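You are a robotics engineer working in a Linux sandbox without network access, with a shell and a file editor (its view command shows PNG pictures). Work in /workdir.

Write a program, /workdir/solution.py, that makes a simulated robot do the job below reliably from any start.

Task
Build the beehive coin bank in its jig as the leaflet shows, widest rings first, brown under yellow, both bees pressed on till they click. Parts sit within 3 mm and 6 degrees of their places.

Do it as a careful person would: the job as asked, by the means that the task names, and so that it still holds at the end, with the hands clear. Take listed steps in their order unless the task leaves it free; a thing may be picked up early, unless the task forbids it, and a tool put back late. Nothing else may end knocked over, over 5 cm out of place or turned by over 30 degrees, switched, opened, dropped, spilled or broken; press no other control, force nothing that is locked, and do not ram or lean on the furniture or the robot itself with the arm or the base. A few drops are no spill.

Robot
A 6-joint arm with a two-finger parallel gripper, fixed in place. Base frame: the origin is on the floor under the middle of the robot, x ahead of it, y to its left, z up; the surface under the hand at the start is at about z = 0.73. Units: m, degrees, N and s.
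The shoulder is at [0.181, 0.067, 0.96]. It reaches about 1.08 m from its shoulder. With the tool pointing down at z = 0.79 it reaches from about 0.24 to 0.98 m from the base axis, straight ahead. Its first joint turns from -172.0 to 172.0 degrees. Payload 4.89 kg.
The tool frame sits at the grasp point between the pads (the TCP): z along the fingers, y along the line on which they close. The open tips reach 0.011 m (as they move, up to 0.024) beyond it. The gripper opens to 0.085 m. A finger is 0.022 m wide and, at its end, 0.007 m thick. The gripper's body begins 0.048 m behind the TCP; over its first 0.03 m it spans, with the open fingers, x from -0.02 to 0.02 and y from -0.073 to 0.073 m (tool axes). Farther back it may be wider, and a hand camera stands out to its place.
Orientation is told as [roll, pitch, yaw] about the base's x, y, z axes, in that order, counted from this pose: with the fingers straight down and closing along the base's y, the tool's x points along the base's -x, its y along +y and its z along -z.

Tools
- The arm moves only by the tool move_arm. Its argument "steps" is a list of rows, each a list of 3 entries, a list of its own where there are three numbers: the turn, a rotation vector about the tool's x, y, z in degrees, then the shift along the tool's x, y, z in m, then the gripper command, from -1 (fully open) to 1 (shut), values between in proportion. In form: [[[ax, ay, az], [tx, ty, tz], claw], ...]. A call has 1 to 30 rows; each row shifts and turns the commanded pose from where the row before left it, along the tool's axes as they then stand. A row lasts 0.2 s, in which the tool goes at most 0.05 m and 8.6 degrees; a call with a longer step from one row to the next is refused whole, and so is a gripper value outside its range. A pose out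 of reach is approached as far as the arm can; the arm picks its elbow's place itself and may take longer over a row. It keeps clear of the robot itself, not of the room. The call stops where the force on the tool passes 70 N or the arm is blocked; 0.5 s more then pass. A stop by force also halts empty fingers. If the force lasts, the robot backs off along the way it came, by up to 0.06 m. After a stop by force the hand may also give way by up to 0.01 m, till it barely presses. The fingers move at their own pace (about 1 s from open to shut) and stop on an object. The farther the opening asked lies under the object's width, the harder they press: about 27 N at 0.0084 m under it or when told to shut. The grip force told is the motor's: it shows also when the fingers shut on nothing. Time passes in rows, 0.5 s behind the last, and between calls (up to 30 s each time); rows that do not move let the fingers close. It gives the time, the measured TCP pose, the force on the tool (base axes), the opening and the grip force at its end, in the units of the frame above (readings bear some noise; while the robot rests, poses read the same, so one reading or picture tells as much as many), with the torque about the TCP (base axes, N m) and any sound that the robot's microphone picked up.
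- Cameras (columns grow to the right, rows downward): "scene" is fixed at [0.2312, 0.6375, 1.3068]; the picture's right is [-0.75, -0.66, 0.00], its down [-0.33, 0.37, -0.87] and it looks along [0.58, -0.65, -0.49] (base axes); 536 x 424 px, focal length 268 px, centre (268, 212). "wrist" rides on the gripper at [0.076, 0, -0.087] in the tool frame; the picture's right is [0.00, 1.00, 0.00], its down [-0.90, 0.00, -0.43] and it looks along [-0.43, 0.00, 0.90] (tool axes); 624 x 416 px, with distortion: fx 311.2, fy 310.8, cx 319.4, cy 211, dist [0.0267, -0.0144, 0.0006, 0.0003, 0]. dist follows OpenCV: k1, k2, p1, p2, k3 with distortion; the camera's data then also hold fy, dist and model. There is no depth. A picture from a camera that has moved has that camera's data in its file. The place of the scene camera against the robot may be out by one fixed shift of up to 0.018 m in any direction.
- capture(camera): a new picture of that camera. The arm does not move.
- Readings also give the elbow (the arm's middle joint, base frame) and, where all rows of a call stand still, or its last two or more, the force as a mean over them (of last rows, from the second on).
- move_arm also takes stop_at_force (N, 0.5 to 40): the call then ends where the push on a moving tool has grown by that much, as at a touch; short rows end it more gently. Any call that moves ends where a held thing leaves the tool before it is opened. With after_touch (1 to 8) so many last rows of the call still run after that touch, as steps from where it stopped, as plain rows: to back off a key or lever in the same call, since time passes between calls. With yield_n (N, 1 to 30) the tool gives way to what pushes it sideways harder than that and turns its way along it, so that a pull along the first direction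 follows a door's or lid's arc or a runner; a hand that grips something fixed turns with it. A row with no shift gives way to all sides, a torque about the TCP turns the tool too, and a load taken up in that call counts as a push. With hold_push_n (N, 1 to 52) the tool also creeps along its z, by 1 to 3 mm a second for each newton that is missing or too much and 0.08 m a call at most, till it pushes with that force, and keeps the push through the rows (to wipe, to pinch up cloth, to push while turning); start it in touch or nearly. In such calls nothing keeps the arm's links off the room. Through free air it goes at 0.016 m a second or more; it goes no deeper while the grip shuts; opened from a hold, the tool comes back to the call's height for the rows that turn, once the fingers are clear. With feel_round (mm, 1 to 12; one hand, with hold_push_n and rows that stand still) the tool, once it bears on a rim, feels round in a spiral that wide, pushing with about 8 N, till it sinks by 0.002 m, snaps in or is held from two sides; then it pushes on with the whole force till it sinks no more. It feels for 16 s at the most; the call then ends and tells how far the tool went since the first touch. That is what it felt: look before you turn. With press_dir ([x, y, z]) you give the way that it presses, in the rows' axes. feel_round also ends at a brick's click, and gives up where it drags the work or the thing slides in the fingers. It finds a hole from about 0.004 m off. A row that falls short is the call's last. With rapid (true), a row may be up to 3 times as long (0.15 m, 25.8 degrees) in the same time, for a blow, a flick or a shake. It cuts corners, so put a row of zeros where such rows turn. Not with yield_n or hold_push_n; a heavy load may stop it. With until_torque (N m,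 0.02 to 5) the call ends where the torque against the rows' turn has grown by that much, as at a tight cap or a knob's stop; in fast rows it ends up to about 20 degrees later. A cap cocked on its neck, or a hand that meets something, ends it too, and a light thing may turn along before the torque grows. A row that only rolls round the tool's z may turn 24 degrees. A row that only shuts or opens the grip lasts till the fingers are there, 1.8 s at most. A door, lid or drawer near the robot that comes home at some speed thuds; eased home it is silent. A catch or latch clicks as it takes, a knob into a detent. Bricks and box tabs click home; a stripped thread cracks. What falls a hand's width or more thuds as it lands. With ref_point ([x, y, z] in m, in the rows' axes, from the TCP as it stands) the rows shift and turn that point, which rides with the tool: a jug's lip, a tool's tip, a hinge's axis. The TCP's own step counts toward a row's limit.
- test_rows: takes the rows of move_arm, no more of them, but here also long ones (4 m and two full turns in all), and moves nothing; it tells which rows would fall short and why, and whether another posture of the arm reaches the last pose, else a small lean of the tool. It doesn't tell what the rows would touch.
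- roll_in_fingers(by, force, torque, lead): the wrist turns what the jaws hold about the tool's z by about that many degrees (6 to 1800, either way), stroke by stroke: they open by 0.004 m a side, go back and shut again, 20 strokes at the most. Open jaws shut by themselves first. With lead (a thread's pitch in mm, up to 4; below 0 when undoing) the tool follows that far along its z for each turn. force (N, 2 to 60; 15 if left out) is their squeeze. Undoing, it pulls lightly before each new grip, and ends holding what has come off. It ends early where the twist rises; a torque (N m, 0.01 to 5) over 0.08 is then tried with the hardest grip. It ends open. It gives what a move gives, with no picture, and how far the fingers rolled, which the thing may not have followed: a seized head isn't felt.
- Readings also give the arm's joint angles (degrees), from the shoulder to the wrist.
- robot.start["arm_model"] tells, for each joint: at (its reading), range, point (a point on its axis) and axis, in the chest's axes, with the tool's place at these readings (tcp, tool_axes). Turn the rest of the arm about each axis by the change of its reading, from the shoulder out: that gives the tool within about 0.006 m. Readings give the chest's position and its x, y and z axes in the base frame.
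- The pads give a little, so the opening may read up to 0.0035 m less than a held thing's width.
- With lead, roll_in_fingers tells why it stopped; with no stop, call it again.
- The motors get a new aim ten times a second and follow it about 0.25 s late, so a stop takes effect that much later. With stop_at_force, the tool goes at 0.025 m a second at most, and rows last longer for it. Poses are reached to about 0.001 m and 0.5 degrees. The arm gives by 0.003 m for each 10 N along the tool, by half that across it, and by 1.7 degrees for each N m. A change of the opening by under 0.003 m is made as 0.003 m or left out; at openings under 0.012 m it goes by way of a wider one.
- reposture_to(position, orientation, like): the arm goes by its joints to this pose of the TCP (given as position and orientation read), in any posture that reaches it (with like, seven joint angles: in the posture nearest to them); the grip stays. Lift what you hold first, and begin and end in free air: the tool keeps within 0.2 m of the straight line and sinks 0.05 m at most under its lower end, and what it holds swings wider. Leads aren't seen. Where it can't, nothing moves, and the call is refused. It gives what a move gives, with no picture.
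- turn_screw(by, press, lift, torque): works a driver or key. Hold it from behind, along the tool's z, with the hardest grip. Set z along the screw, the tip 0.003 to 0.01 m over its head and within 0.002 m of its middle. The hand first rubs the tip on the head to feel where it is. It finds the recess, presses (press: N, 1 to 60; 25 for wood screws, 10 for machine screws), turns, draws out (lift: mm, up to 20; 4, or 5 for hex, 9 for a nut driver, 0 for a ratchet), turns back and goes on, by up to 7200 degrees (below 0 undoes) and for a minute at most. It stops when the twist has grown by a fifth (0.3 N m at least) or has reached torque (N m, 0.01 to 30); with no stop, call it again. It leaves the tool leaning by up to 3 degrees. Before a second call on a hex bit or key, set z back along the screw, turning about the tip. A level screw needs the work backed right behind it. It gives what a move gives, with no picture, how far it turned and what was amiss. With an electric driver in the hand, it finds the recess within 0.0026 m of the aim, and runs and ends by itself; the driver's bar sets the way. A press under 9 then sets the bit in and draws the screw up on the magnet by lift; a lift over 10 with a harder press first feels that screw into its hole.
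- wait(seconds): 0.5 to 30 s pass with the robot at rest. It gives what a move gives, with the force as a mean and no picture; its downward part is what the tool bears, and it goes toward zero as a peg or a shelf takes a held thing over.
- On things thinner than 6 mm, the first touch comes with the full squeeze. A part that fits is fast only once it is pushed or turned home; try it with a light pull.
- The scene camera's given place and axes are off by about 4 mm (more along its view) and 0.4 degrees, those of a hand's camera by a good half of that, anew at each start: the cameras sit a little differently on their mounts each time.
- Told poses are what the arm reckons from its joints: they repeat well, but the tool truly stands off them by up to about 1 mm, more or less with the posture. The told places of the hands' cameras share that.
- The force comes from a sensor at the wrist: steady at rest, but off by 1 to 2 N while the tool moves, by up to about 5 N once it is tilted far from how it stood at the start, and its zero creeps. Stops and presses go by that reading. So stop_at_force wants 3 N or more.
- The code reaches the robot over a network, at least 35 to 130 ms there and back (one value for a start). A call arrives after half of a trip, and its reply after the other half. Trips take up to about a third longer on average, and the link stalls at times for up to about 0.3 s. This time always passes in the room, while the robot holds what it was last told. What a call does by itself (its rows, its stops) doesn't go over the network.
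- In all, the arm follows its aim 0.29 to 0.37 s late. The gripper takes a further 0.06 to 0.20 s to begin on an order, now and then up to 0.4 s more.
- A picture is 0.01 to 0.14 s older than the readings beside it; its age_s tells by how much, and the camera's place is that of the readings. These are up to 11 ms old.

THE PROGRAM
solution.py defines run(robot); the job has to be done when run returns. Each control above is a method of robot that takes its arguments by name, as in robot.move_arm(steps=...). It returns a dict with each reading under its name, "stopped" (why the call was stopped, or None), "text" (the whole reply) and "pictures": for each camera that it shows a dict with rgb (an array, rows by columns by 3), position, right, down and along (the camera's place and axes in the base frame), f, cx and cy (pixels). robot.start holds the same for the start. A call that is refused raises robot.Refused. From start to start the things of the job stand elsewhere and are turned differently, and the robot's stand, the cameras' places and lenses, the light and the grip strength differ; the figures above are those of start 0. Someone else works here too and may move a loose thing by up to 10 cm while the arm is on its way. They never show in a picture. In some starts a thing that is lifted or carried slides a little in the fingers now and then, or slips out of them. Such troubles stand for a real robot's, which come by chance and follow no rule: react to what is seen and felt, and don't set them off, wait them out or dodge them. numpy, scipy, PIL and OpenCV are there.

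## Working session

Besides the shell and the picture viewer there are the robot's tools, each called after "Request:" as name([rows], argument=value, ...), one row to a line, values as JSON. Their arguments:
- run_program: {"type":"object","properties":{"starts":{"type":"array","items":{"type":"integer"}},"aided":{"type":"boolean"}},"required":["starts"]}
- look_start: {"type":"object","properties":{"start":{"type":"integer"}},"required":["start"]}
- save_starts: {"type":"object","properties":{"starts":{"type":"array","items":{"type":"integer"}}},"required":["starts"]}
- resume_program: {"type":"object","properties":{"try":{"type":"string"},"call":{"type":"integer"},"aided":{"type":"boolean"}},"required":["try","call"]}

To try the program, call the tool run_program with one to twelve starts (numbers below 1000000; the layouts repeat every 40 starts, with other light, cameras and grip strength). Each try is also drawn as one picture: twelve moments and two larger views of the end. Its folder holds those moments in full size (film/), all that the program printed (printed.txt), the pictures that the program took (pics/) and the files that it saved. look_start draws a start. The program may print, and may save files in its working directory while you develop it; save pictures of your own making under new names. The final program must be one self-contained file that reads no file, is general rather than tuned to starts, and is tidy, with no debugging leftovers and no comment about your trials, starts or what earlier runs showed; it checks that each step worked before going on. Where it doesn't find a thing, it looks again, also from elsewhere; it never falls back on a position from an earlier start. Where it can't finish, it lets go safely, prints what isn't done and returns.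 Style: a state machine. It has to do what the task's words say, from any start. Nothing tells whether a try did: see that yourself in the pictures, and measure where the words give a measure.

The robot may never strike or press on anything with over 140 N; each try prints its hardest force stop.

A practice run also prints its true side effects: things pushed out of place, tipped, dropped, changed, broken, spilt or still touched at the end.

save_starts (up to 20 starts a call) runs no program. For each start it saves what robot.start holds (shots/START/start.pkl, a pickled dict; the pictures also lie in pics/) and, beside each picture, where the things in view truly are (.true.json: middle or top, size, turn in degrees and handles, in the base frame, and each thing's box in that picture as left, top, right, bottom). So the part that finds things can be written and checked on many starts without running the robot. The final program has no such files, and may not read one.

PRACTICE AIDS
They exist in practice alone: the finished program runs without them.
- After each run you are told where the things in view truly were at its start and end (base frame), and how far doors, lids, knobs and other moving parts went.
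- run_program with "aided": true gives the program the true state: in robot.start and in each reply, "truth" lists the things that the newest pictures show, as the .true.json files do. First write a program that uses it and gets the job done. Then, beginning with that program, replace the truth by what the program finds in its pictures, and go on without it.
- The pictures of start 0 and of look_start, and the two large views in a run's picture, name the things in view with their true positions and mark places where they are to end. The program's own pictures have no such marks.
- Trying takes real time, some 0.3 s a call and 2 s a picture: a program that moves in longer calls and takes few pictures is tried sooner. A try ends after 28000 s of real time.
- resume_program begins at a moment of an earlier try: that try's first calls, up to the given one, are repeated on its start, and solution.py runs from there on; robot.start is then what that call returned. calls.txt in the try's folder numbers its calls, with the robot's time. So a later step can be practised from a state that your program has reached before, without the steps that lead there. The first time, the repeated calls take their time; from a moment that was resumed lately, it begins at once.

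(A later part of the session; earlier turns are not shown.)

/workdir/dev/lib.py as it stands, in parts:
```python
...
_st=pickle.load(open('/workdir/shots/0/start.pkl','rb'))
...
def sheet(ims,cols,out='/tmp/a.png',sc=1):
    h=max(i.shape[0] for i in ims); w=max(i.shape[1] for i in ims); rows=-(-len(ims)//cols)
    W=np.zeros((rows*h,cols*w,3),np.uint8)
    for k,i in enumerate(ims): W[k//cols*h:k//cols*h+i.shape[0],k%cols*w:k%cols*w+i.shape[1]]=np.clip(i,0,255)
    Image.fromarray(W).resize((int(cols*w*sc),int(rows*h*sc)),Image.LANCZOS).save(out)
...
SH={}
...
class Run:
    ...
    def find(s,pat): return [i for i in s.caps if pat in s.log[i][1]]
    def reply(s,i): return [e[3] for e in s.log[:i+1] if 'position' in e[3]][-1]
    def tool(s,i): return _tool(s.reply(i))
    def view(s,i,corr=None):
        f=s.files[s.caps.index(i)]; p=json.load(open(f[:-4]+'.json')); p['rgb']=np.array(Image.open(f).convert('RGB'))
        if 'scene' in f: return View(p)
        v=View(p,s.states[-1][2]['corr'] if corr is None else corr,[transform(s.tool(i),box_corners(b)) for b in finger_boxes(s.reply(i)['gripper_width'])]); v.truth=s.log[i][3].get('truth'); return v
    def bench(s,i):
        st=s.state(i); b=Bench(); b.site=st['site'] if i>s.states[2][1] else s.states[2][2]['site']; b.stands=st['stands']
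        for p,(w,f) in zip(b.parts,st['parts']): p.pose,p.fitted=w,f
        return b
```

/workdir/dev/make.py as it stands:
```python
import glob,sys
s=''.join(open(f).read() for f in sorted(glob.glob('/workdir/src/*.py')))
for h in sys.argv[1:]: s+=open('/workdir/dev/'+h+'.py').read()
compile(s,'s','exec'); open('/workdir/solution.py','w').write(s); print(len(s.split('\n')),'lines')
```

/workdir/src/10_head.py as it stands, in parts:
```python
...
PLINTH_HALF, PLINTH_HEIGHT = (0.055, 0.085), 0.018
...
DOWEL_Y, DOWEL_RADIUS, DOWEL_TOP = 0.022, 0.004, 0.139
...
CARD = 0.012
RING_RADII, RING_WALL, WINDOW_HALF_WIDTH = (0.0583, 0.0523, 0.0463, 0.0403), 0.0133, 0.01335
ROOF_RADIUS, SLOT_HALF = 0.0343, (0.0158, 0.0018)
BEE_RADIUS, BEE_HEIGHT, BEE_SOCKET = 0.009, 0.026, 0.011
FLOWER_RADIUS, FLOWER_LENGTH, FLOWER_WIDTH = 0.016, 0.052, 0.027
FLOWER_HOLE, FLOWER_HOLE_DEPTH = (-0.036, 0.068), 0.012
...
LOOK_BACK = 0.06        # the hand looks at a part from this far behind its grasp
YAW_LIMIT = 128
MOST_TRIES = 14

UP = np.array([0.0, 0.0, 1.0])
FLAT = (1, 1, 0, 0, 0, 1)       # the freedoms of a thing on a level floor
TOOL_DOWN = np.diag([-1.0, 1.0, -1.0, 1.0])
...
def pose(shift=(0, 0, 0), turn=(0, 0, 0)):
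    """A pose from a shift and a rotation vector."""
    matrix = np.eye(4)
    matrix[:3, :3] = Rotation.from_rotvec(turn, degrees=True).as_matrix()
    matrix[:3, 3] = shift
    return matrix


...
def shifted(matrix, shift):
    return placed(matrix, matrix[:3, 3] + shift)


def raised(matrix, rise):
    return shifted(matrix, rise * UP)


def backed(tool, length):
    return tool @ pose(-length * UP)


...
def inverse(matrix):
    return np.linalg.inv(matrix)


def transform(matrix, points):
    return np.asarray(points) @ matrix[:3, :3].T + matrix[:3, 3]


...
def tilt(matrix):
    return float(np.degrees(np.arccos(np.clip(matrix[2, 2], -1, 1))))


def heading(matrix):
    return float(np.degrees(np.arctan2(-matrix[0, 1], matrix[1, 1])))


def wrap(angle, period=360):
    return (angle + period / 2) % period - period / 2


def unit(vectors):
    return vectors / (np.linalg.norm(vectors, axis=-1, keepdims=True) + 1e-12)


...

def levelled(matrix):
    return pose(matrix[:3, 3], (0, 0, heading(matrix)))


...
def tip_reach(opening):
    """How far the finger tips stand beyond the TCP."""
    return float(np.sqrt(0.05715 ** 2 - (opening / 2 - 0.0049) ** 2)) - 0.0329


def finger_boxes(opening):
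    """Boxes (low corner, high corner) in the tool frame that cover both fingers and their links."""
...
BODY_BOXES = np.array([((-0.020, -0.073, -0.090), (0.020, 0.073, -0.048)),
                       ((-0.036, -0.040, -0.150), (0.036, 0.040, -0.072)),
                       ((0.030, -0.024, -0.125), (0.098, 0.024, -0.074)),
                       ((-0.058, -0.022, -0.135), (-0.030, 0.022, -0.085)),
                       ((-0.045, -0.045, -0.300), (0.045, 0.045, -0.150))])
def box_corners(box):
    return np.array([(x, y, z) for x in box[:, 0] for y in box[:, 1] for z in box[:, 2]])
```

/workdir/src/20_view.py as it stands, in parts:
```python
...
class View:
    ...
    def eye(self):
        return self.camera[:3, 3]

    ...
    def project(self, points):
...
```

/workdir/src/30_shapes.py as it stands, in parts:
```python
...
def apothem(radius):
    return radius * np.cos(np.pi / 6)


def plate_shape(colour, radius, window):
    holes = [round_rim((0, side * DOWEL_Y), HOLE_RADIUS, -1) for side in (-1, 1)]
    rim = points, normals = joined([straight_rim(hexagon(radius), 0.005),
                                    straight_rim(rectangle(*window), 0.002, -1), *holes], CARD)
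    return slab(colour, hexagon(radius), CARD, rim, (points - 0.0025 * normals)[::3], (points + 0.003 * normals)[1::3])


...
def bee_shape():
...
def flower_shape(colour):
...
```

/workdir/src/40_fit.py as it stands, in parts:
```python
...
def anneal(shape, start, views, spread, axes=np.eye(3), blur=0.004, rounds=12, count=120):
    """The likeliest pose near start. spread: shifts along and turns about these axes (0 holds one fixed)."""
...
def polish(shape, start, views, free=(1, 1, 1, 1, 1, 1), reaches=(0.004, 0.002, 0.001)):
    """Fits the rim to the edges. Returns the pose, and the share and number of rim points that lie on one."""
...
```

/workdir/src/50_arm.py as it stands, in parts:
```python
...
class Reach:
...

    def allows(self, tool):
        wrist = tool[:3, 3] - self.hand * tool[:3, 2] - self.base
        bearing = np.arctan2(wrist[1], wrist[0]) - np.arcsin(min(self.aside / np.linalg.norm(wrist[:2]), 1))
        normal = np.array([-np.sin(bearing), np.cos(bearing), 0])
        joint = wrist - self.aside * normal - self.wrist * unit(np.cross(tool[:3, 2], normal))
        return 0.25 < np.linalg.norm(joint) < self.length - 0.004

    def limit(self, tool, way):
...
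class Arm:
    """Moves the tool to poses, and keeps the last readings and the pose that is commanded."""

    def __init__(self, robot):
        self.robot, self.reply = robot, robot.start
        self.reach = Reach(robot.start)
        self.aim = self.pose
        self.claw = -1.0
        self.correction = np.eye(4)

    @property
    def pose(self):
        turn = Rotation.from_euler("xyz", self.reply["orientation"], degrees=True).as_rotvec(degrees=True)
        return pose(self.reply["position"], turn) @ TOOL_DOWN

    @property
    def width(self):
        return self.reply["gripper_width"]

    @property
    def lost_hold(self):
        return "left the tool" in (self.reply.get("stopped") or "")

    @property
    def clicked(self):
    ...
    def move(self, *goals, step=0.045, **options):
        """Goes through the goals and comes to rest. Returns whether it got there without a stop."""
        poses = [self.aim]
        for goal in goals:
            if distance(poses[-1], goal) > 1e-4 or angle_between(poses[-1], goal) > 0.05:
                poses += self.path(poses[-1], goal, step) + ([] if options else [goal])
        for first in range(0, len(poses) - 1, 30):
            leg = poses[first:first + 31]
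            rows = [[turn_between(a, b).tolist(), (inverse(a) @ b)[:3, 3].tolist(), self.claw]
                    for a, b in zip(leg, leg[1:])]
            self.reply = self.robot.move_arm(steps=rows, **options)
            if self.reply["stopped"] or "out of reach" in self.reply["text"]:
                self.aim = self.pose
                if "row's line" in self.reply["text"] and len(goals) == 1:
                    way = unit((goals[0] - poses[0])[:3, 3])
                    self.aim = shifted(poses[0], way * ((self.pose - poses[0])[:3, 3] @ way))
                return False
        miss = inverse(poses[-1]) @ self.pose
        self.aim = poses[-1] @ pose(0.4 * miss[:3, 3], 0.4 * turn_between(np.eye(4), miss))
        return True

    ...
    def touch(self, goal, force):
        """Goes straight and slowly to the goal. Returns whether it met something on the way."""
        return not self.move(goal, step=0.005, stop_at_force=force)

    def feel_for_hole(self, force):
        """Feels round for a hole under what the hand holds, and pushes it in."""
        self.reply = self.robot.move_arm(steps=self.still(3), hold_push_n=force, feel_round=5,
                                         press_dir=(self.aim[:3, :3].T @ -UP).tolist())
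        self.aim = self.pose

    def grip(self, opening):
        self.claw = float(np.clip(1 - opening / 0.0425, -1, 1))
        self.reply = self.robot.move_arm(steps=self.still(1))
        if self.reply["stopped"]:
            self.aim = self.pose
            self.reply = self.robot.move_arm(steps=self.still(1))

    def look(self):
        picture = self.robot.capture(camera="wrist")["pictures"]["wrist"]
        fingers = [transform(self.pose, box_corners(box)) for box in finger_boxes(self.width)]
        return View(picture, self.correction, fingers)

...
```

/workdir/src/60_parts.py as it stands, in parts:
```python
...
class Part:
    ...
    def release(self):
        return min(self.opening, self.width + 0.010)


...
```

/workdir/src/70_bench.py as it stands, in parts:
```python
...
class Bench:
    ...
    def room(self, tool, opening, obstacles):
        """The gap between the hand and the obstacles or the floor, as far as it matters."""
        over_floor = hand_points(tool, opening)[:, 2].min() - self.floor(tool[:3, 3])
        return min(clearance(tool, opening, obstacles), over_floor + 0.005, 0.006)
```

View /tmp/a.png

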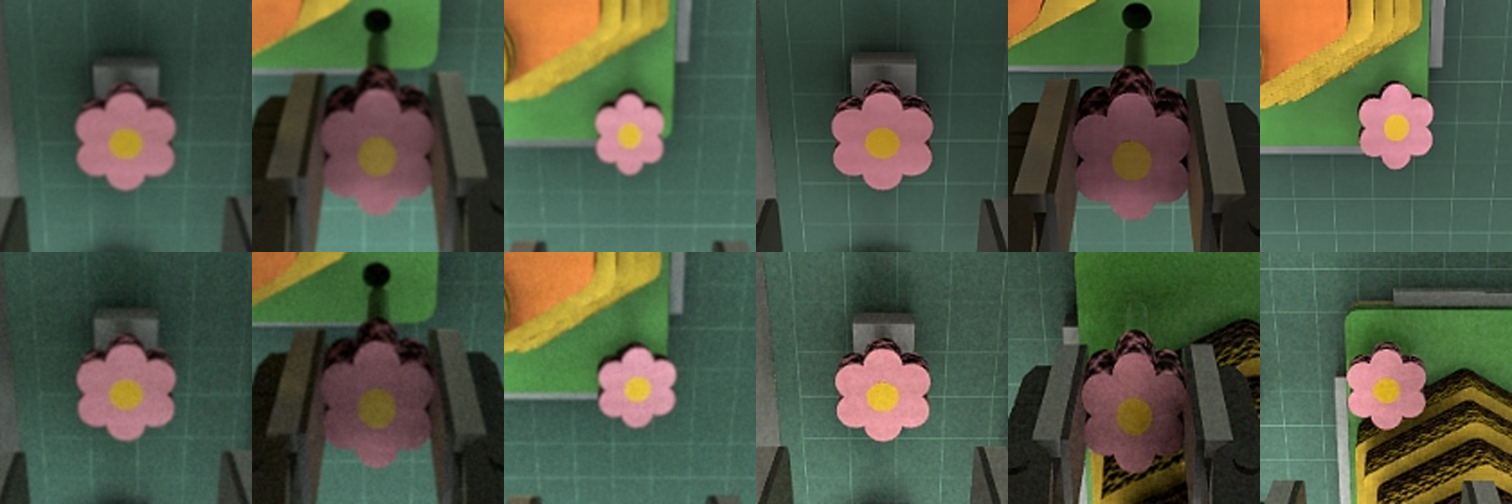

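```bash
cd /workdir
cat > dev/x1.py <<'E'

def trial(robot,arm,name,seq,n=14):
    out=[]; home=arm.aim
    for k in range(n):
        st=''
        for rows in seq:
            r=robot.move_arm(steps=[[[0,0,0],[0,0,0],1-o/0.0425] for o in rows]); st+='S' if r['stopped'] else '.'
        arm.reply=r; arm.claw=1-seq[-1][-1]/0.0425; a=f"{r['gripper_width']*1000:.1f}/{r['finger_force']}"
        if 'S' in st: arm.aim=arm.pose
        st+='.' if arm.move(raised(home,0.006),raised(home,0.0005)) else 'M'
        out.append(f"{a}{st}{arm.reply['finger_force']}")
        arm.grip(0.044); arm.move(shifted(home,[0.0007*np.sin(k*2.),0,0]))
    print(name,' '.join(out))
def run(robot):
    arm=Arm(robot); arm.claw=1-0.044/0.0425; home=arm.aim
    trial(robot,arm,'pink',SA)
    arm.move(raised(home,0.05),shifted(home,[0,0.09,0.05]),shifted(home,[0,0.09,0]))
    trial(robot,arm,'blue',SB)
    arm.move(shifted(home,[0,0.045,0.06])); robot.capture(camera='wrist')
SA=[[0.0195]]
SB=[[0.032],[0.029,0.029,0.026,0.026,0.023,0.023,0.020,0.020,0.020]]
E
python3 dev/make.py x1
```

```text
1136 lines
```

Request:
resume_program(try="013_start22", call=175)

```text
start 22: the program ran to its end; ended at 510 s after 129 calls; force stops 0; side effects: hive pink broken; hive blue broken; picture: runs/014_start22/film.png
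truly, at the start (base frame, m): widest brown ring middle [0.785, -0.233, 0.756], turned -90.0 degrees; widest yellow ring middle [0.785, 0.333, 0.756], turned -90.0 degrees; wide brown ring middle [0.848, 0.222, 0.756], turned -90.0 degrees; wide yellow ring middle [0.848, -0.122, 0.756], turned -90.0 degrees; narrow brown ring middle [0.7, -0.122, 0.756], turned -90.0 degrees; narrow yellow ring middle [0.7, 0.222, 0.756], turned -90.0 degrees; narrowest brown ring middle [0.64, 0.333, 0.756], turned -90.0 degrees; narrowest yellow ring middle [0.64, -0.233, 0.756], turned -90.0 degrees; slotted hive roof middle [0.622, 0.05, 0.756], turned -90.0 degrees; pink card flower middle [0.855, 0.005, 0.776], turned -90.0 degrees; blue card flower middle [0.855, 0.095, 0.776], turned -90.0 degrees; bee cap middle [0.622, 0.132, 0.763], turned -90.0 degrees; bee cap middle [0.622, -0.032, 0.763], turned -90.0 degrees
truly, at the end (base frame, m): widest brown ring middle [0.74, 0.049, 0.774], turned -90.0 degrees; widest yellow ring middle [0.74, 0.05, 0.786], turned -90.0 degrees; wide brown ring middle [0.74, 0.049, 0.798], turned -90.0 degrees; wide yellow ring middle [0.741, 0.051, 0.81], turned -90.0 degrees; narrow brown ring middle [0.74, 0.051, 0.822], turned -90.0 degrees; narrow yellow ring middle [0.741, 0.05, 0.834], turned -90.0 degrees; narrowest brown ring middle [0.74, 0.05, 0.846], turned -90.0 degrees; narrowest yellow ring middle [0.741, 0.05, 0.858], turned -90.0 degrees; slotted hive roof middle [0.741, 0.051, 0.87], turned -90.0 degrees; pink card flower middle [0.856, 0.006, 0.776], turned -90.0 degrees; blue card flower middle [0.855, 0.096, 0.776], turned -90.0 degrees; bee cap middle [0.74, 0.072, 0.891], turned -90.0 degrees; bee cap middle [0.74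, 0.028, 0.891], turned -90.0 degrees; hive plinth middle [0.74, 0.05, 0.82], turned -90.0 degrees; beehive leaflet middle [1.023, 0.07, 0.863], turned -90.0 degrees; beehive board middle [0.74, 0.05, 0.747], turned -90.0 degrees
pink 22.1/6.5..6.3 21.8/7.4..6.8 29.1/0.7..5.4 21.8/4.8..5.2 24.3/17.8S.5.1 21.8/4.8..5.1 23.7/14.0S.5.9 20.8/6.6..6.7 25.0/0.9SM7.1 18.9/3.0..3.3 20.5/2.2..1.9 19.5/2.6..2.8 19.2/3.3..3.2 24.0/1.7SM4.8
blue 21.8/6.7...7.0 21.8/7.0...6.7 21.8/5.8...5.9 21.8/6.0...6.2 21.1/6.6...5.7 21.1/7.2...6.4 25.3/1.1.S.2.4 20.5/3.6...3.7 20.8/3.3...3.5 20.5/3.9...3.4 20.5/3.3...4.1 20.8/3.9...3.3 20.5/4.1...3.7 20.8/3.1...3.2
```

```bash
cd /workdir; sed -i 's/^SA=.*/SA=[[0.0245]]/; s/^SB=.*/SB=[[0.0254]]/; s/n=14/n=24/' dev/x1.py; python3 dev/make.py x1
```

```text
1136 lines
```

Request:
resume_program(try="013_start22", call=175)

```text
start 22: the program ran to its end; ended at 577 s after 195 calls; force stops 0; side effects: hive pink broken; picture: runs/015_start22/film.png
truly, at the start (base frame, m): widest brown ring middle [0.785, -0.233, 0.756], turned -90.0 degrees; widest yellow ring middle [0.785, 0.333, 0.756], turned -90.0 degrees; wide brown ring middle [0.848, 0.222, 0.756], turned -90.0 degrees; wide yellow ring middle [0.848, -0.122, 0.756], turned -90.0 degrees; narrow brown ring middle [0.7, -0.122, 0.756], turned -90.0 degrees; narrow yellow ring middle [0.7, 0.222, 0.756], turned -90.0 degrees; narrowest brown ring middle [0.64, 0.333, 0.756], turned -90.0 degrees; narrowest yellow ring middle [0.64, -0.233, 0.756], turned -90.0 degrees; slotted hive roof middle [0.622, 0.05, 0.756], turned -90.0 degrees; pink card flower middle [0.855, 0.005, 0.776], turned -90.0 degrees; blue card flower middle [0.855, 0.095,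 0.776], turned -90.0 degrees; bee cap middle [0.622, 0.132, 0.763], turned -90.0 degrees; bee cap middle [0.622, -0.032, 0.763], turned -90.0 degrees
truly, at the end (base frame, m): widest brown ring middle [0.74, 0.049, 0.774], turned -90.0 degrees; widest yellow ring middle [0.74, 0.05, 0.786], turned -90.0 degrees; wide brown ring middle [0.74, 0.049, 0.798], turned -90.0 degrees; wide yellow ring middle [0.741, 0.051, 0.81], turned -90.0 degrees; narrow brown ring middle [0.74, 0.051, 0.822], turned -90.0 degrees; narrow yellow ring middle [0.741, 0.05, 0.834], turned -90.0 degrees; narrowest brown ring middle [0.74, 0.05, 0.846], turned -90.0 degrees; narrowest yellow ring middle [0.741, 0.05, 0.858], turned -90.0 degrees; slotted hive roof middle [0.741, 0.051, 0.87], turned -90.0 degrees; pink card flower middle [0.858, 0.005, 0.776], turned -90.0 degrees; blue card flower middle [0.855, 0.094, 0.776], turned -90.0 degrees; bee cap middle [0.74, 0.072, 0.891], turned -90.0 degrees; bee cap middle [0.74, 0.028, 0.891], turned -90.0 degrees; hive plinth middle [0.74, 0.05, 0.82], turned -90.0 degrees; beehive leaflet middle [1.023, 0.07, 0.863], turned -90.0 degrees; beehive board middle [0.74, 0.05, 0.747], turned -90.0 degrees
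pink 25.3/1.4S.1.1 25.3/1.6S.1.5 25.3/0.3S.0.7 24.3/1.4..0.6 25.0/1.6..0.8 25.0/1.1..1.0 25.9/5.3S.0.5 24.0/1.7..1.3 25.0/0.7..0.8 24.0/0.9..1.7 24.0/1.1..0.8 24.3/1.6..1.6 24.0/1.0..1.3 24.0/1.3..1.2 25.3/0.4S.0.9 24.3/1.4..0.7 25.0/0.8..0.9 25.0/0.5..0.9 25.0/0.8S.1.1 25.0/0.7..0.5 25.3/0.8S.0.4 24.0/1.3..1.2 25.0/0.6..0.9 23.0/1.0..1.4
blue 25.6/2.0..1.3 25.9/1.4..1.5 25.3/2.5..2.4 26.2/0.6S.0.4 25.0/1.0..1.3 25.0/1.6..1.4 25.9/0.5..1.0 24.3/1.6..1.1 25.6/0.8..1.1 25.9/1.3..1.1 25.9/0.9S.1.0 25.0/0.9..1.5 24.3/1.6..1.4 25.6/0.9..1.1 25.9/1.1..0.9 25.6/1.7S.1.3 25.6/1.2..0.9 25.9/1.3..0.9 26.2/1.2S.0.4 25.6/1.1..0.8 25.6/0.8..0.7 25.6/0.6..0.1 25.9/0.7S.0.0 24.3/1.0..1.1
```

```bash
cd /workdir; cat > dev/x1.py <<'E'

def trial(robot,arm,name,cmd,n):
    out=[]; home=arm.aim
    def tr(): return [t for t in arm.reply['truth'] if name in t['name']][0]
    for k in range(n):
        r=arm.reply=robot.move_arm(steps=[[[0,0,0],[0,0,0],1-cmd/0.0425]]); arm.claw=1-cmd/0.0425
        st='S' if r['stopped'] else ''
        if st: arm.aim=arm.pose
        z0=arm.pose[2,3]-tr()['centre'][2]
        for goals in ([raised(home,0.07),shifted(home,[0,0.06,0.07]),raised(home,0.07),raised(home,0.02)],):
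            for j in range(4):
                if arm.move(*goals): break
                st+='M'; goals=goals[-1:]
        t=tr(); dz=arm.pose[2,3]-t['centre'][2]-z0
        out.append(f"{r['gripper_width']*1000:.1f}/{arm.reply['finger_force']}{st}"+(f"[{dz*1000:.0f},{t['tilt']}]" if abs(dz)>0.0015 or t['tilt']>3 else ''))
        if dz>0.015: print(name,'lost'); break
        arm.touch(raised(home,dz+0.0005),4); arm.grip(0.044)
        t=tr()
        if t['tilt']>15 or t['centre'][2]>0.78: print(name,'not in stand'); break
        arm.move(shifted(home,[0.0007*np.sin(k*2.),0,0]))
    print(name,len(out),' '.join(out))
def run(robot):
    arm=Arm(robot); arm.claw=1-0.044/0.0425; home=arm.aim
    trial(robot,arm,'pink',SA,N); arm.grip(0.044)
    arm.move(raised(home,0.05),shifted(home,[0,0.09,0.05])); arm.look(); arm.move(shifted(home,[0,0.09,0]))
    trial(robot,arm,'blue',SB,N)
SA=0.026; SB=0.0255; N=40
E
python3 dev/make.py x1
```

```text
1142 lines
```

Request:
resume_program(try="013_start22", call=175, aided=true)

```text
start 22: the program ran to its end; ended at 996 s after 404 calls; force stops 0; side effects: none; picture: runs/016_start22/film.png
truly, at the start (base frame, m): widest brown ring middle [0.785, -0.233, 0.756], turned -90.0 degrees; widest yellow ring middle [0.785, 0.333, 0.756], turned -90.0 degrees; wide brown ring middle [0.848, 0.222, 0.756], turned -90.0 degrees; wide yellow ring middle [0.848, -0.122, 0.756], turned -90.0 degrees; narrow brown ring middle [0.7, -0.122, 0.756], turned -90.0 degrees; narrow yellow ring middle [0.7, 0.222, 0.756], turned -90.0 degrees; narrowest brown ring middle [0.64, 0.333, 0.756], turned -90.0 degrees; narrowest yellow ring middle [0.64, -0.233, 0.756], turned -90.0 degrees; slotted hive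 roof middle [0.622, 0.05, 0.756], turned -90.0 degrees; pink card flower middle [0.855, 0.005, 0.776], turned -90.0 degrees; blue card flower middle [0.855, 0.095, 0.776], turned -90.0 degrees; bee cap middle [0.622, 0.132, 0.763], turned -90.0 degrees; bee cap middle [0.622, -0.032, 0.763], turned -90.0 degrees
truly, at the end (base frame, m): widest brown ring middle [0.74, 0.049, 0.774], turned -90.0 degrees; widest yellow ring middle [0.74, 0.05, 0.786], turned -90.0 degrees; wide brown ring middle [0.74, 0.049, 0.798], turned -90.0 degrees; wide yellow ring middle [0.741, 0.051, 0.81], turned -90.0 degrees; narrow brown ring middle [0.74, 0.051, 0.822], turned -90.0 degrees; narrow yellow ring middle [0.741, 0.05, 0.834], turned -90.0 degrees; narrowest brown ring middle [0.74, 0.05, 0.846], turned -90.0 degrees; narrowest yellow ring middle [0.741, 0.05, 0.858], turned -90.0 degrees; slotted hive roof middle [0.741, 0.051, 0.87], turned -90.0 degrees; pink card flower middle [0.855, 0.006, 0.776], turned -90.0 degrees; blue card flower middle [0.854, 0.095, 0.776], turned -90.0 degrees; bee cap middle [0.74, 0.072, 0.891], turned -90.0 degrees; bee cap middle [0.74, 0.028, 0.891], turned -90.0 degrees; hive plinth middle [0.74, 0.05, 0.82], turned -90.0 degrees; beehive board middle [0.74, 0.05, 0.747], turned -90.0 degrees; beehive leaflet middle [1.023, 0.07, 0.863], turned -90.0 degrees
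pink 40 26.2/1.4 26.2/1.1 25.3/2.3 26.2/1.3 26.9/1.2 25.6/1.7 26.9/0.8S 25.3/1.2 26.2/0.8 26.2/0.2 25.0/1.5 25.6/1.0 25.0/1.4 25.9/0.6 26.2/0.3 26.2/0.8 25.0/1.6 25.3/1.6 26.2/1.0 25.3/1.2 25.9/1.0 26.2/0.6 26.2/0.8S 26.2/1.3 25.3/1.4 25.9/0.4 26.2/0.6 26.2/1.2S 26.9/0.6S 25.9/0.9 25.9/0.9 26.2/0.6 26.9/0.4S 25.9/1.7 25.9/0.7 26.2/0.7 26.2/0.5 25.3/0.7 26.2/0.9 26.2/1.4
blue 40 25.9/1.4 26.2/1.3 25.3/2.4 25.0/2.7 25.9/1.9 29.4/2.0S 25.9/1.9 26.2/1.6 25.6/1.6 25.9/0.8 26.2/1.4 25.3/1.7 25.9/1.3S 25.0/1.8 25.9/1.2 25.9/0.8 25.0/1.1 25.9/0.6 26.2/0.3S 25.0/1.3 25.6/0.1 25.9/0.8 24.3/1.6 25.0/0.8 25.6/0.8 25.9/0.6 25.0/0.7 25.6/0.8 25.9/0.6 24.0/1.4 24.3/1.3 25.0/0.6 25.6/1.1 25.9/0.4 25.0/1.0 25.6/0.9 25.9/0.5 24.0/1.5 24.3/1.2 25.6/1.1
```

```bash
cd /workdir
cat > /tmp/t.py <<'E'
exec(open('/workdir/dev/lib.py').read())
ims=[]
for s in (12,17,21):
    R=Run(f'/workdir/runs/013_start{s}')
    for i in R.caps[-2:]:
        v=R.view(i); t=[t for t in v.truth if 'pink' in t['name']][0]; print(s,t)
        u=v.project(np.array(t['centre'])).astype(int); u=np.clip(u,90,[530,325])
        ims.append(cv2.resize(v.image[u[1]-90:u[1]+90,u[0]-90:u[0]+90]*1.3,None,fx=1.5,fy=1.5,interpolation=cv2.INTER_CUBIC))
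sheet(ims,6,sc=0.9)
m=_st['arm_model']
for k in m: print(k,np.round(m[k],3).tolist() if not isinstance(m[k],str) else m[k])
E
python3 /tmp/t.py
```

```text
12 {'name': 'pink card flower', 'centre': [0.602, 0.094, 0.776], 'size': [0.031, 0.031, 0.052], 'yaw': -124.0, 'tilt': 180, 'foot_top_z': [0.75, 0.802]}
12 {'name': 'pink card flower', 'centre': [0.602, 0.094, 0.776], 'size': [0.031, 0.031, 0.052], 'yaw': -124.0, 'tilt': 180, 'foot_top_z': [0.75, 0.802]}
17 {'name': 'pink card flower', 'centre': [0.669, 0.122, 0.76], 'size': [0.031, 0.031, 0.052], 'yaw': 170.0, 'tilt': 74, 'foot_top_z': [0.734, 0.787]}
17 {'name': 'pink card flower', 'centre': [0.669, 0.122, 0.76], 'size': [0.031, 0.031, 0.052], 'yaw': 170.0, 'tilt': 74, 'foot_top_z': [0.734, 0.787]}
21 {'name': 'pink card flower', 'centre': [0.775, -0.017, 0.794], 'size': [0.031, 0.031, 0.052], 'yaw': -90.0, 'tilt': 0, 'foot_top_z': [0.768, 0.82]}
21 {'name': 'pink card flower', 'centre': [0.775, -0.017, 0.794], 'size': [0.031, 0.031, 0.052], 'yaw': -90.0, 'tilt': 0, 'foot_top_z': [0.768, 0.82]}
at [-61.11, 12.86, 0.0, 92.79, 105.62, 89.89, -61.17]
range [[-170.0, 170.0], [-95.0, 112.0], [0.0, 0.0], [2.0, 164.0], [-66.0, 273.0], [-170.0, 170.0], [-175.0, 175.0]]
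point [[0.06, 0.0, 0.0], [0.181, 0.067, 0.0], [0.181, 0.067, 0.0], [0.112, -0.079, 0.414], [0.294, -0.41, 0.309], [0.405, -0.349, 0.309], [0.454, -0.436, 0.209]]
axis [[0.0, 0.0, 1.0], [0.876, 0.483, 0.0], [0.0, 0.0, 0.0], [0.876, 0.483, 0.0], [-0.876, -0.483, 0.0], [-0.483, 0.876, 0.0], [0.001, 0.001, -1.0]]Traceback (most recent call last):
  File "/tmp/t.py", line 11, in <module>
    for k in m: print(k,np.round(m[k],3).tolist() if not isinstance(m[k],str) else m[k])
                        ~~~~~~~~^^^^^^^^
    return _wrapfunc(a, 'round', decimals=decimals, out=out)
    return _wrapit(obj, method, *args, **kwds)
    result = getattr(arr, method)(*args, **kwds)
numpy._core._exceptions._UFuncOutputCastingError: Cannot cast ufunc 'multiply' output from dtype('float64') to dtype('bool') with casting rule 'same_kind'
```

View /tmp/a.png

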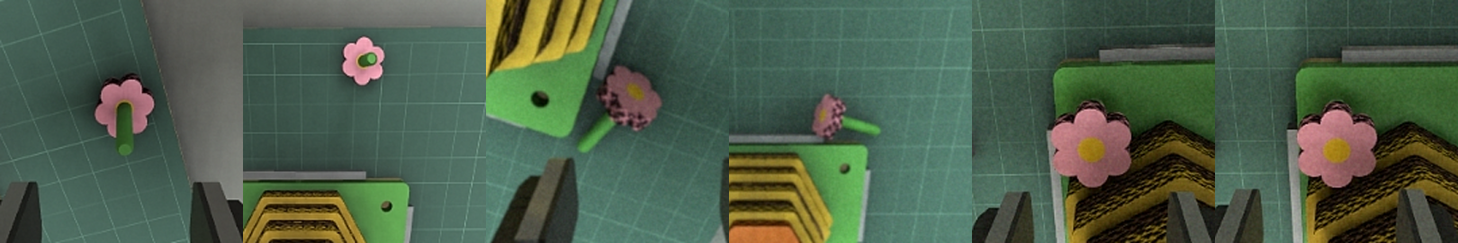

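```bash
cd /workdir && cp -r src src_v1
python3 - <<'E'
def sub(f,a,b):
    s=open(f).read(); assert s.count(a)==1,(f,a,s.count(a)); open(f,'w').write(s.replace(a,b))
sub('src/10_head.py','YAW_LIMIT = 128\nMOST_TRIES = 14','YAW_LIMIT, LEAN_LIMIT = 128, 62\nMOST_TRIES, MOST_SETBACKS = 20, 4')
sub('src/10_head.py','FLOWER_RADIUS, FLOWER_LENGTH, FLOWER_WIDTH = 0.016, 0.052, 0.027','FLOWER_RADIUS, FLOWER_LENGTH = 0.0155, 0.052')
sub('src/10_head.py','''def levelled(matrix):''','''def lean_of(tool):
    return tilt(tool @ TOOL_DOWN)


def levelled(matrix):''')
# arm
sub('src/50_arm.py','''    def allows(self, tool):
        wrist = tool[:3, 3] - self.hand * tool[:3, 2] - self.base
        bearing = np.arctan2(wrist[1], wrist[0]) - np.arcsin(min(self.aside / np.linalg.norm(wrist[:2]), 1))
        normal = np.array([-np.sin(bearing), np.cos(bearing), 0])
        joint = wrist - self.aside * normal - self.wrist * unit(np.cross(tool[:3, 2], normal))
        return 0.25 < np.linalg.norm(joint) < self.length - 0.004
''','''    def joints(self, tool):
        """The three joints of the wrist, from the hand to the forearm."""
        last = tool[:3, 3] - self.hand * tool[:3, 2]
        x, y, _ = last - self.base
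        bearing = np.arctan2(y, x) - np.arcsin(min(self.aside / np.hypot(x, y), 1))
        normal = np.array([-np.sin(bearing), np.cos(bearing), 0])
        middle = last - self.wrist * unit(np.cross(tool[:3, 2], normal))
        return np.array([last, middle, middle - self.aside * normal])

    def allows(self, tool):
        return 0.25 < np.linalg.norm(self.joints(tool)[2] - self.base) < self.length - 0.004
''')
sub('src/50_arm.py','''        self.correction = np.eye(4)

''','''        self.correction = np.eye(4)
        self.clicks = 0

''')
sub('src/50_arm.py','''    @property
    def clicked(self):
        return any(sound in str(self.reply.get("heard")) for sound in ("snap", "click"))

    def still(self, count):
        return [[[0, 0, 0], [0, 0, 0], self.claw]] * count
''','''    def send(self, rows, **options):
        """Runs the rows. Returns whether they ran to their end."""
        self.reply = self.robot.move_arm(steps=rows, **options)
        self.clicks += any(sound in str(self.reply.get("heard")) for sound in ("snap", "click"))
        if self.reply["stopped"] or "out of reach" in self.reply["text"]:
            self.aim = self.pose
            return False
        return True

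    def still(self, count):
        return [[[0, 0, 0], [0, 0, 0], self.claw]] * count
''')
sub('src/50_arm.py','''            self.reply = self.robot.move_arm(steps=rows, **options)
            if self.reply["stopped"] or "out of reach" in self.reply["text"]:
                self.aim = self.pose
''','''            if not self.send(rows, **options):
''')
sub('src/50_arm.py','''    def feel_for_hole(self, force):
        """Feels round for a hole under what the hand holds, and pushes it in."""
        self.reply = self.robot.move_arm(steps=self.still(3), hold_push_n=force, feel_round=5,
                                         press_dir=(self.aim[:3, :3].T @ -UP).tolist())
        self.aim = self.pose

    def grip(self, opening):
        self.claw = float(np.clip(1 - opening / 0.0425, -1, 1))
        self.reply = self.robot.move_arm(steps=self.still(1))
        if self.reply["stopped"]:
            self.aim = self.pose
            self.reply = self.robot.move_arm(steps=self.still(1))
''','''    def push_down(self, force, **options):
        self.send(self.still(8), hold_push_n=force, press_dir=(self.aim[:3, :3].T @ -UP).tolist(), **options)
        self.aim = self.pose

    def grip(self, opening):
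        self.claw = float(np.clip(1 - opening / 0.0425, -1, 1))
        if not self.send(self.still(1)):
            self.send(self.still(1))
''')
E
cat > src/60_parts.py <<'E'


# ---------------------------------------------------------------- the parts and their order

@dataclass(eq=False)
class Grasp:
    tool: np.ndarray            # the tool's pose in the part's frame
    width: float                # of the part between the pads
    failures: int = 0

    @property
    def opening(self):
        return min(self.width + 0.016, 0.085)


@dataclass(eq=False)
class Way:
    """Grasps with which a part is brought to its seat or, where a rest is given, laid down in that pose."""
    grasps: list
    rest: np.ndarray = None


@dataclass(eq=False)
class Part:
    name: str
    kind: str
    shape: Shape
    seat: np.ndarray            # where it is to end, in the plinth's frame
    entry: float                # how far above its seat it meets its dowel or hole
    ways: list                  # the most direct one first
    pinch: float                # how far under its width the fingers are told to close
    push: float                 # the force at which it is no longer lowered
    symmetry: int = 180         # the least turn about its z that leaves it the same
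    pose: np.ndarray = None     # where it was last seen
    ruled_out: list = field(default_factory=list)
    fitted: bool = False
    clicked: bool = False
    tries: int = 0

    @property
    def solid(self):
        return transform(self.pose, self.shape.solid)

    @property
    def hover(self):
        return self.entry + 0.012


def grasp_at(point, depth, width, roll, slant=0):
    """The pads meet the point at this depth behind their tips.

    The tool is rolled about the part's z, and slanted from it about the line on which the fingers close.
    """
    return Grasp(backed(pose(point, (0, 0, roll)) @ pose(turn=(0, slant, 0)) @ TOOL_DOWN, tip_reach(width) - depth), width)


def plate(name, shape, level, offsets, width):
    z = PLINTH_HEIGHT + level * CARD
    grasps = [grasp_at((offset, 0, CARD / 2), 0.0045, width, roll) for offset in offsets for roll in (90, -90)]
    return Part(name, "plate", shape, pose(z * UP), DOWEL_TOP - z, [Way(grasps)], pinch=0.0027, push=6)


def bee(name, side):
    def grasps(z, depth, rolls, slants):
        return [grasp_at(z * UP, depth, 2 * BEE_RADIUS, roll, slant) for roll in rolls for slant in slants]

    shape, round_it = bee_shape(), range(0, 360, 30)
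    ways = [Way(grasps(0.007, 0.004, (90, -90, 60, -60, 120, -120), (0,))),
            Way(grasps(0.014, 0.005, round_it, (45, -45)), shape.rests[0]),
            Way(grasps(0.010, 0.007, round_it, (90, -90)), shape.rests[1])]
    return Part(name, "bee", shape, pose((0, side * DOWEL_Y, DOWEL_TOP - BEE_SOCKET)), BEE_SOCKET, ways,
                pinch=0.009, push=25)


def flower(colour, side):
    """The head is soft, and a pinch of more than a millimetre may crush it."""
    def grasps(rolls, slants):
        return [grasp_at((FLOWER_LENGTH - CARD / 2) * UP, 0.010,
                         2 * (apothem(FLOWER_RADIUS) if roll % 60 else FLOWER_RADIUS), roll, slant)
                for roll in rolls for slant in slants]

    shape, flats, corners = flower_shape(colour), range(30, 360, 60), range(0, 360, 60)
    ways = [Way(grasps(flats, (0,))), Way(grasps(corners, (45, -45))),
            Way(grasps(corners, (75, -75, 125, -125)), shape.rests[1])]
    seat = pose((FLOWER_HOLE[0], side * FLOWER_HOLE[1], PLINTH_HEIGHT - FLOWER_HOLE_DEPTH))
    return Part(f"{colour} flower", "flower", shape, seat, FLOWER_HOLE_DEPTH, ways, pinch=0.0009, push=3, symmetry=60)


def parts_in_order():
    parts = []
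    for size, radius in zip(("widest", "wide", "narrow", "narrowest"), RING_RADII):
        window, wall = (apothem(radius) - RING_WALL, WINDOW_HALF_WIDTH), apothem(radius) - RING_WALL / 2
        for colour in ("brown", "yellow"):
            shape = plate_shape(colour, radius, window)
            parts.append(plate(f"{size} {colour} ring", shape, len(parts), (-wall, wall), RING_WALL))
    roof = plate("roof", plate_shape("orange", ROOF_RADIUS, SLOT_HALF), len(parts), (0,), 2 * apothem(ROOF_RADIUS))
    return parts + [roof, bee("right bee", -1), bee("left bee", 1), flower("pink", 1), flower("blue", -1)]


def offset_from(part, where, target):
    """How far a pose of the part is from a target: sideways, upward, in tilt and in heading."""
    local = inverse(target) @ where
    x, y, z = transform(local, part.shape.middle) - part.shape.middle
    return float(np.hypot(x, y)), float(z), tilt(local), abs(wrap(heading(local), part.symmetry))


def is_near(part, where, target, length, angle):
    aside, up, lean, turn = offset_from(part, where, target)
    return max(aside, abs(up)) < length and max(lean, turn) < angle


def clearance(tool, opening, obstacles):
    """The least gap between the hand at this pose and the obstacle points; below zero they collide."""
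    local = transform(inverse(tool), obstacles)
    local = local[np.linalg.norm(local - [0, 0, -0.1], axis=1) < 0.22]
    boxes = np.vstack([finger_boxes(opening), BODY_BOXES])
    gaps = np.maximum(boxes[:, :1] - local, local - boxes[:, 1:]).max(axis=2)
    return float(gaps.min(initial=0.05))


def hand_points(tool, opening):
    return transform(tool, np.vstack([box_corners(box) for box in (*finger_boxes(opening), *BODY_BOXES)]))
E
cat > /tmp/t.py <<'E'
exec(open('/workdir/dev/lib.py').read())
# flower head fit with free height / tilt on logged views
for s in (12,17,21,22,10,15):
    R=Run(f'/workdir/runs/013_start{s}')
    for pat in ('find:pink','verify:pink','verify:blue'):
      for i in R.find(pat)[:1]:
        v=R.view(i); col=pat.split(':')[1]; t=[t for t in v.truth if col in t['name']][0]; sh=SH[t['name']]
        b=R.bench(i); p=[p for p in b.parts if p.name==col+' flower'][0]; g=b.seat(p) if 'verify' in pat else p.pose
        w,sc=anneal(sh,g,[v],(0.003,0.003,0,0,0,10),blur=0.002); o=f"{s} {pat} truth z{t['centre'][2]} tilt{t['tilt']} sc {sc:.2f}"
        for free in (FLAT,(1,1,1,0,0,1),(1,1,1,1,1,1)):
            q,share,hits=polish(sh,w,[v],free,(0.002,0.001)); top=transform(q,sh.height*UP)-transform(g,sh.height*UP)
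            o+=f" | {share:.2f} {top*1000} {tilt(q):.0f}"
        print(o)
E
python3 /tmp/t.py
```

```text
12 find:pink truth z0.776 tilt0 sc 0.88 | 1.00 [ 0.09 -0.31  0.  ] 0 | 1.00 [ 0.11  0.09 -0.77] 0 | 1.00 [ 0.12  0.33 -1.3 ] 1
12 verify:pink truth z0.782 tilt9 sc 0.91 | 0.57 [-4.87 -5.98  0.  ] 0 | 0.63 [-5.05 -3.66 -6.8 ] 0 | 1.00 [-5.26 -3.82 -6.9 ] 24
17 find:pink truth z0.776 tilt0 sc 0.91 | 1.00 [-0.35 -1.61  0.  ] 0 | 1.00 [-0.35 -1.38 -0.45] 0 | 1.00 [-0.35 -1.12 -1.11] 1
17 verify:pink truth z0.782 tilt7 sc 0.91 | 1.00 [-4.42  0.22 -0.  ] 0 | 1.00 [-4.5  0.8 -1.6] 0 | 1.00 [-4.57  0.7  -1.32] 6
21 find:pink truth z0.776 tilt0 sc 0.91 | 1.00 [0.23 0.23 0.  ] 0 | 1.00 [ 0.24  0.73 -1.04] 0 | 1.00 [ 0.24  1.01 -1.67] 1
21 verify:pink truth z0.794 tilt0 sc 0.91 | 0.50 [-0.58  4.63  0.  ] 0 | 1.00 [-0.56  1.36 10.45] 0 | 1.00 [-0.56  1.73  9.46] 2
22 find:pink truth z0.776 tilt0 sc 0.91 | 1.00 [-0.03 -0.89 -0.  ] 0 | 1.00 [-0.03 -0.87 -0.05] 0 | 1.00 [-0.03 -0.63 -0.59] 1
22 verify:pink truth z0.782 tilt0 sc 0.78 | 0.43 [-0.98  0.24  0.  ] 0 | 0.47 [ 0.48  3.36 -9.62] 0 | 1.00 [  0.95   4.46 -13.24] 28
22 verify:blue truth z0.782 tilt0 sc 0.90 | 0.80 [-0.14  0.04  0.  ] 0 | 0.93 [ 0.07  1.67 -4.3 ] 0 | 0.97 [ 0.09  3.35 -9.5 ] 10
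10 find:pink truth z0.776 tilt0 sc 0.87 | 1.00 [0.27 1.04 0.  ] 0 | 1.00 [ 0.27  1.07 -0.07] 0 | 1.00 [ 0.27  1.31 -0.59] 1
10 verify:pink truth z0.782 tilt0 sc 0.91 | 1.00 [ 0.08 -0.09  0.  ] 0 | 1.00 [ 0.07  0.24 -0.87] 0 | 1.00 [ 0.07  0.41 -1.33] 1
10 verify:blue truth z0.782 tilt0 sc 0.91 | 0.97 [-0.13 -0.07  0.  ] 0 | 0.97 [-0.12  0.45 -1.4 ] 0 | 0.97 [-0.13  0.89 -2.56] 2
15 find:pink truth z0.776 tilt0 sc 0.89 | 1.00 [-0.26  0.92 -0.  ] 0 | 1.00 [-0.27  1.04 -0.26] 0 | 1.00 [-0.27  1.23 -0.67] 1
15 verify:pink truth z0.782 tilt0 sc 0.91 | 1.00 [ 0.25 -0.06  0.  ] 0 | 1.00 [ 0.25  0.43 -1.34] 0 | 1.00 [ 0.24  0.73 -2.19] 1
15 verify:blue truth z0.782 tilt0 sc 0.89 | 0.93 [-0.03  0.07  0.  ] 0 | 0.93 [ 0.03  0.62 -1.55] 0 | 0.93 [ 0.03  0.96 -2.48] 2
```

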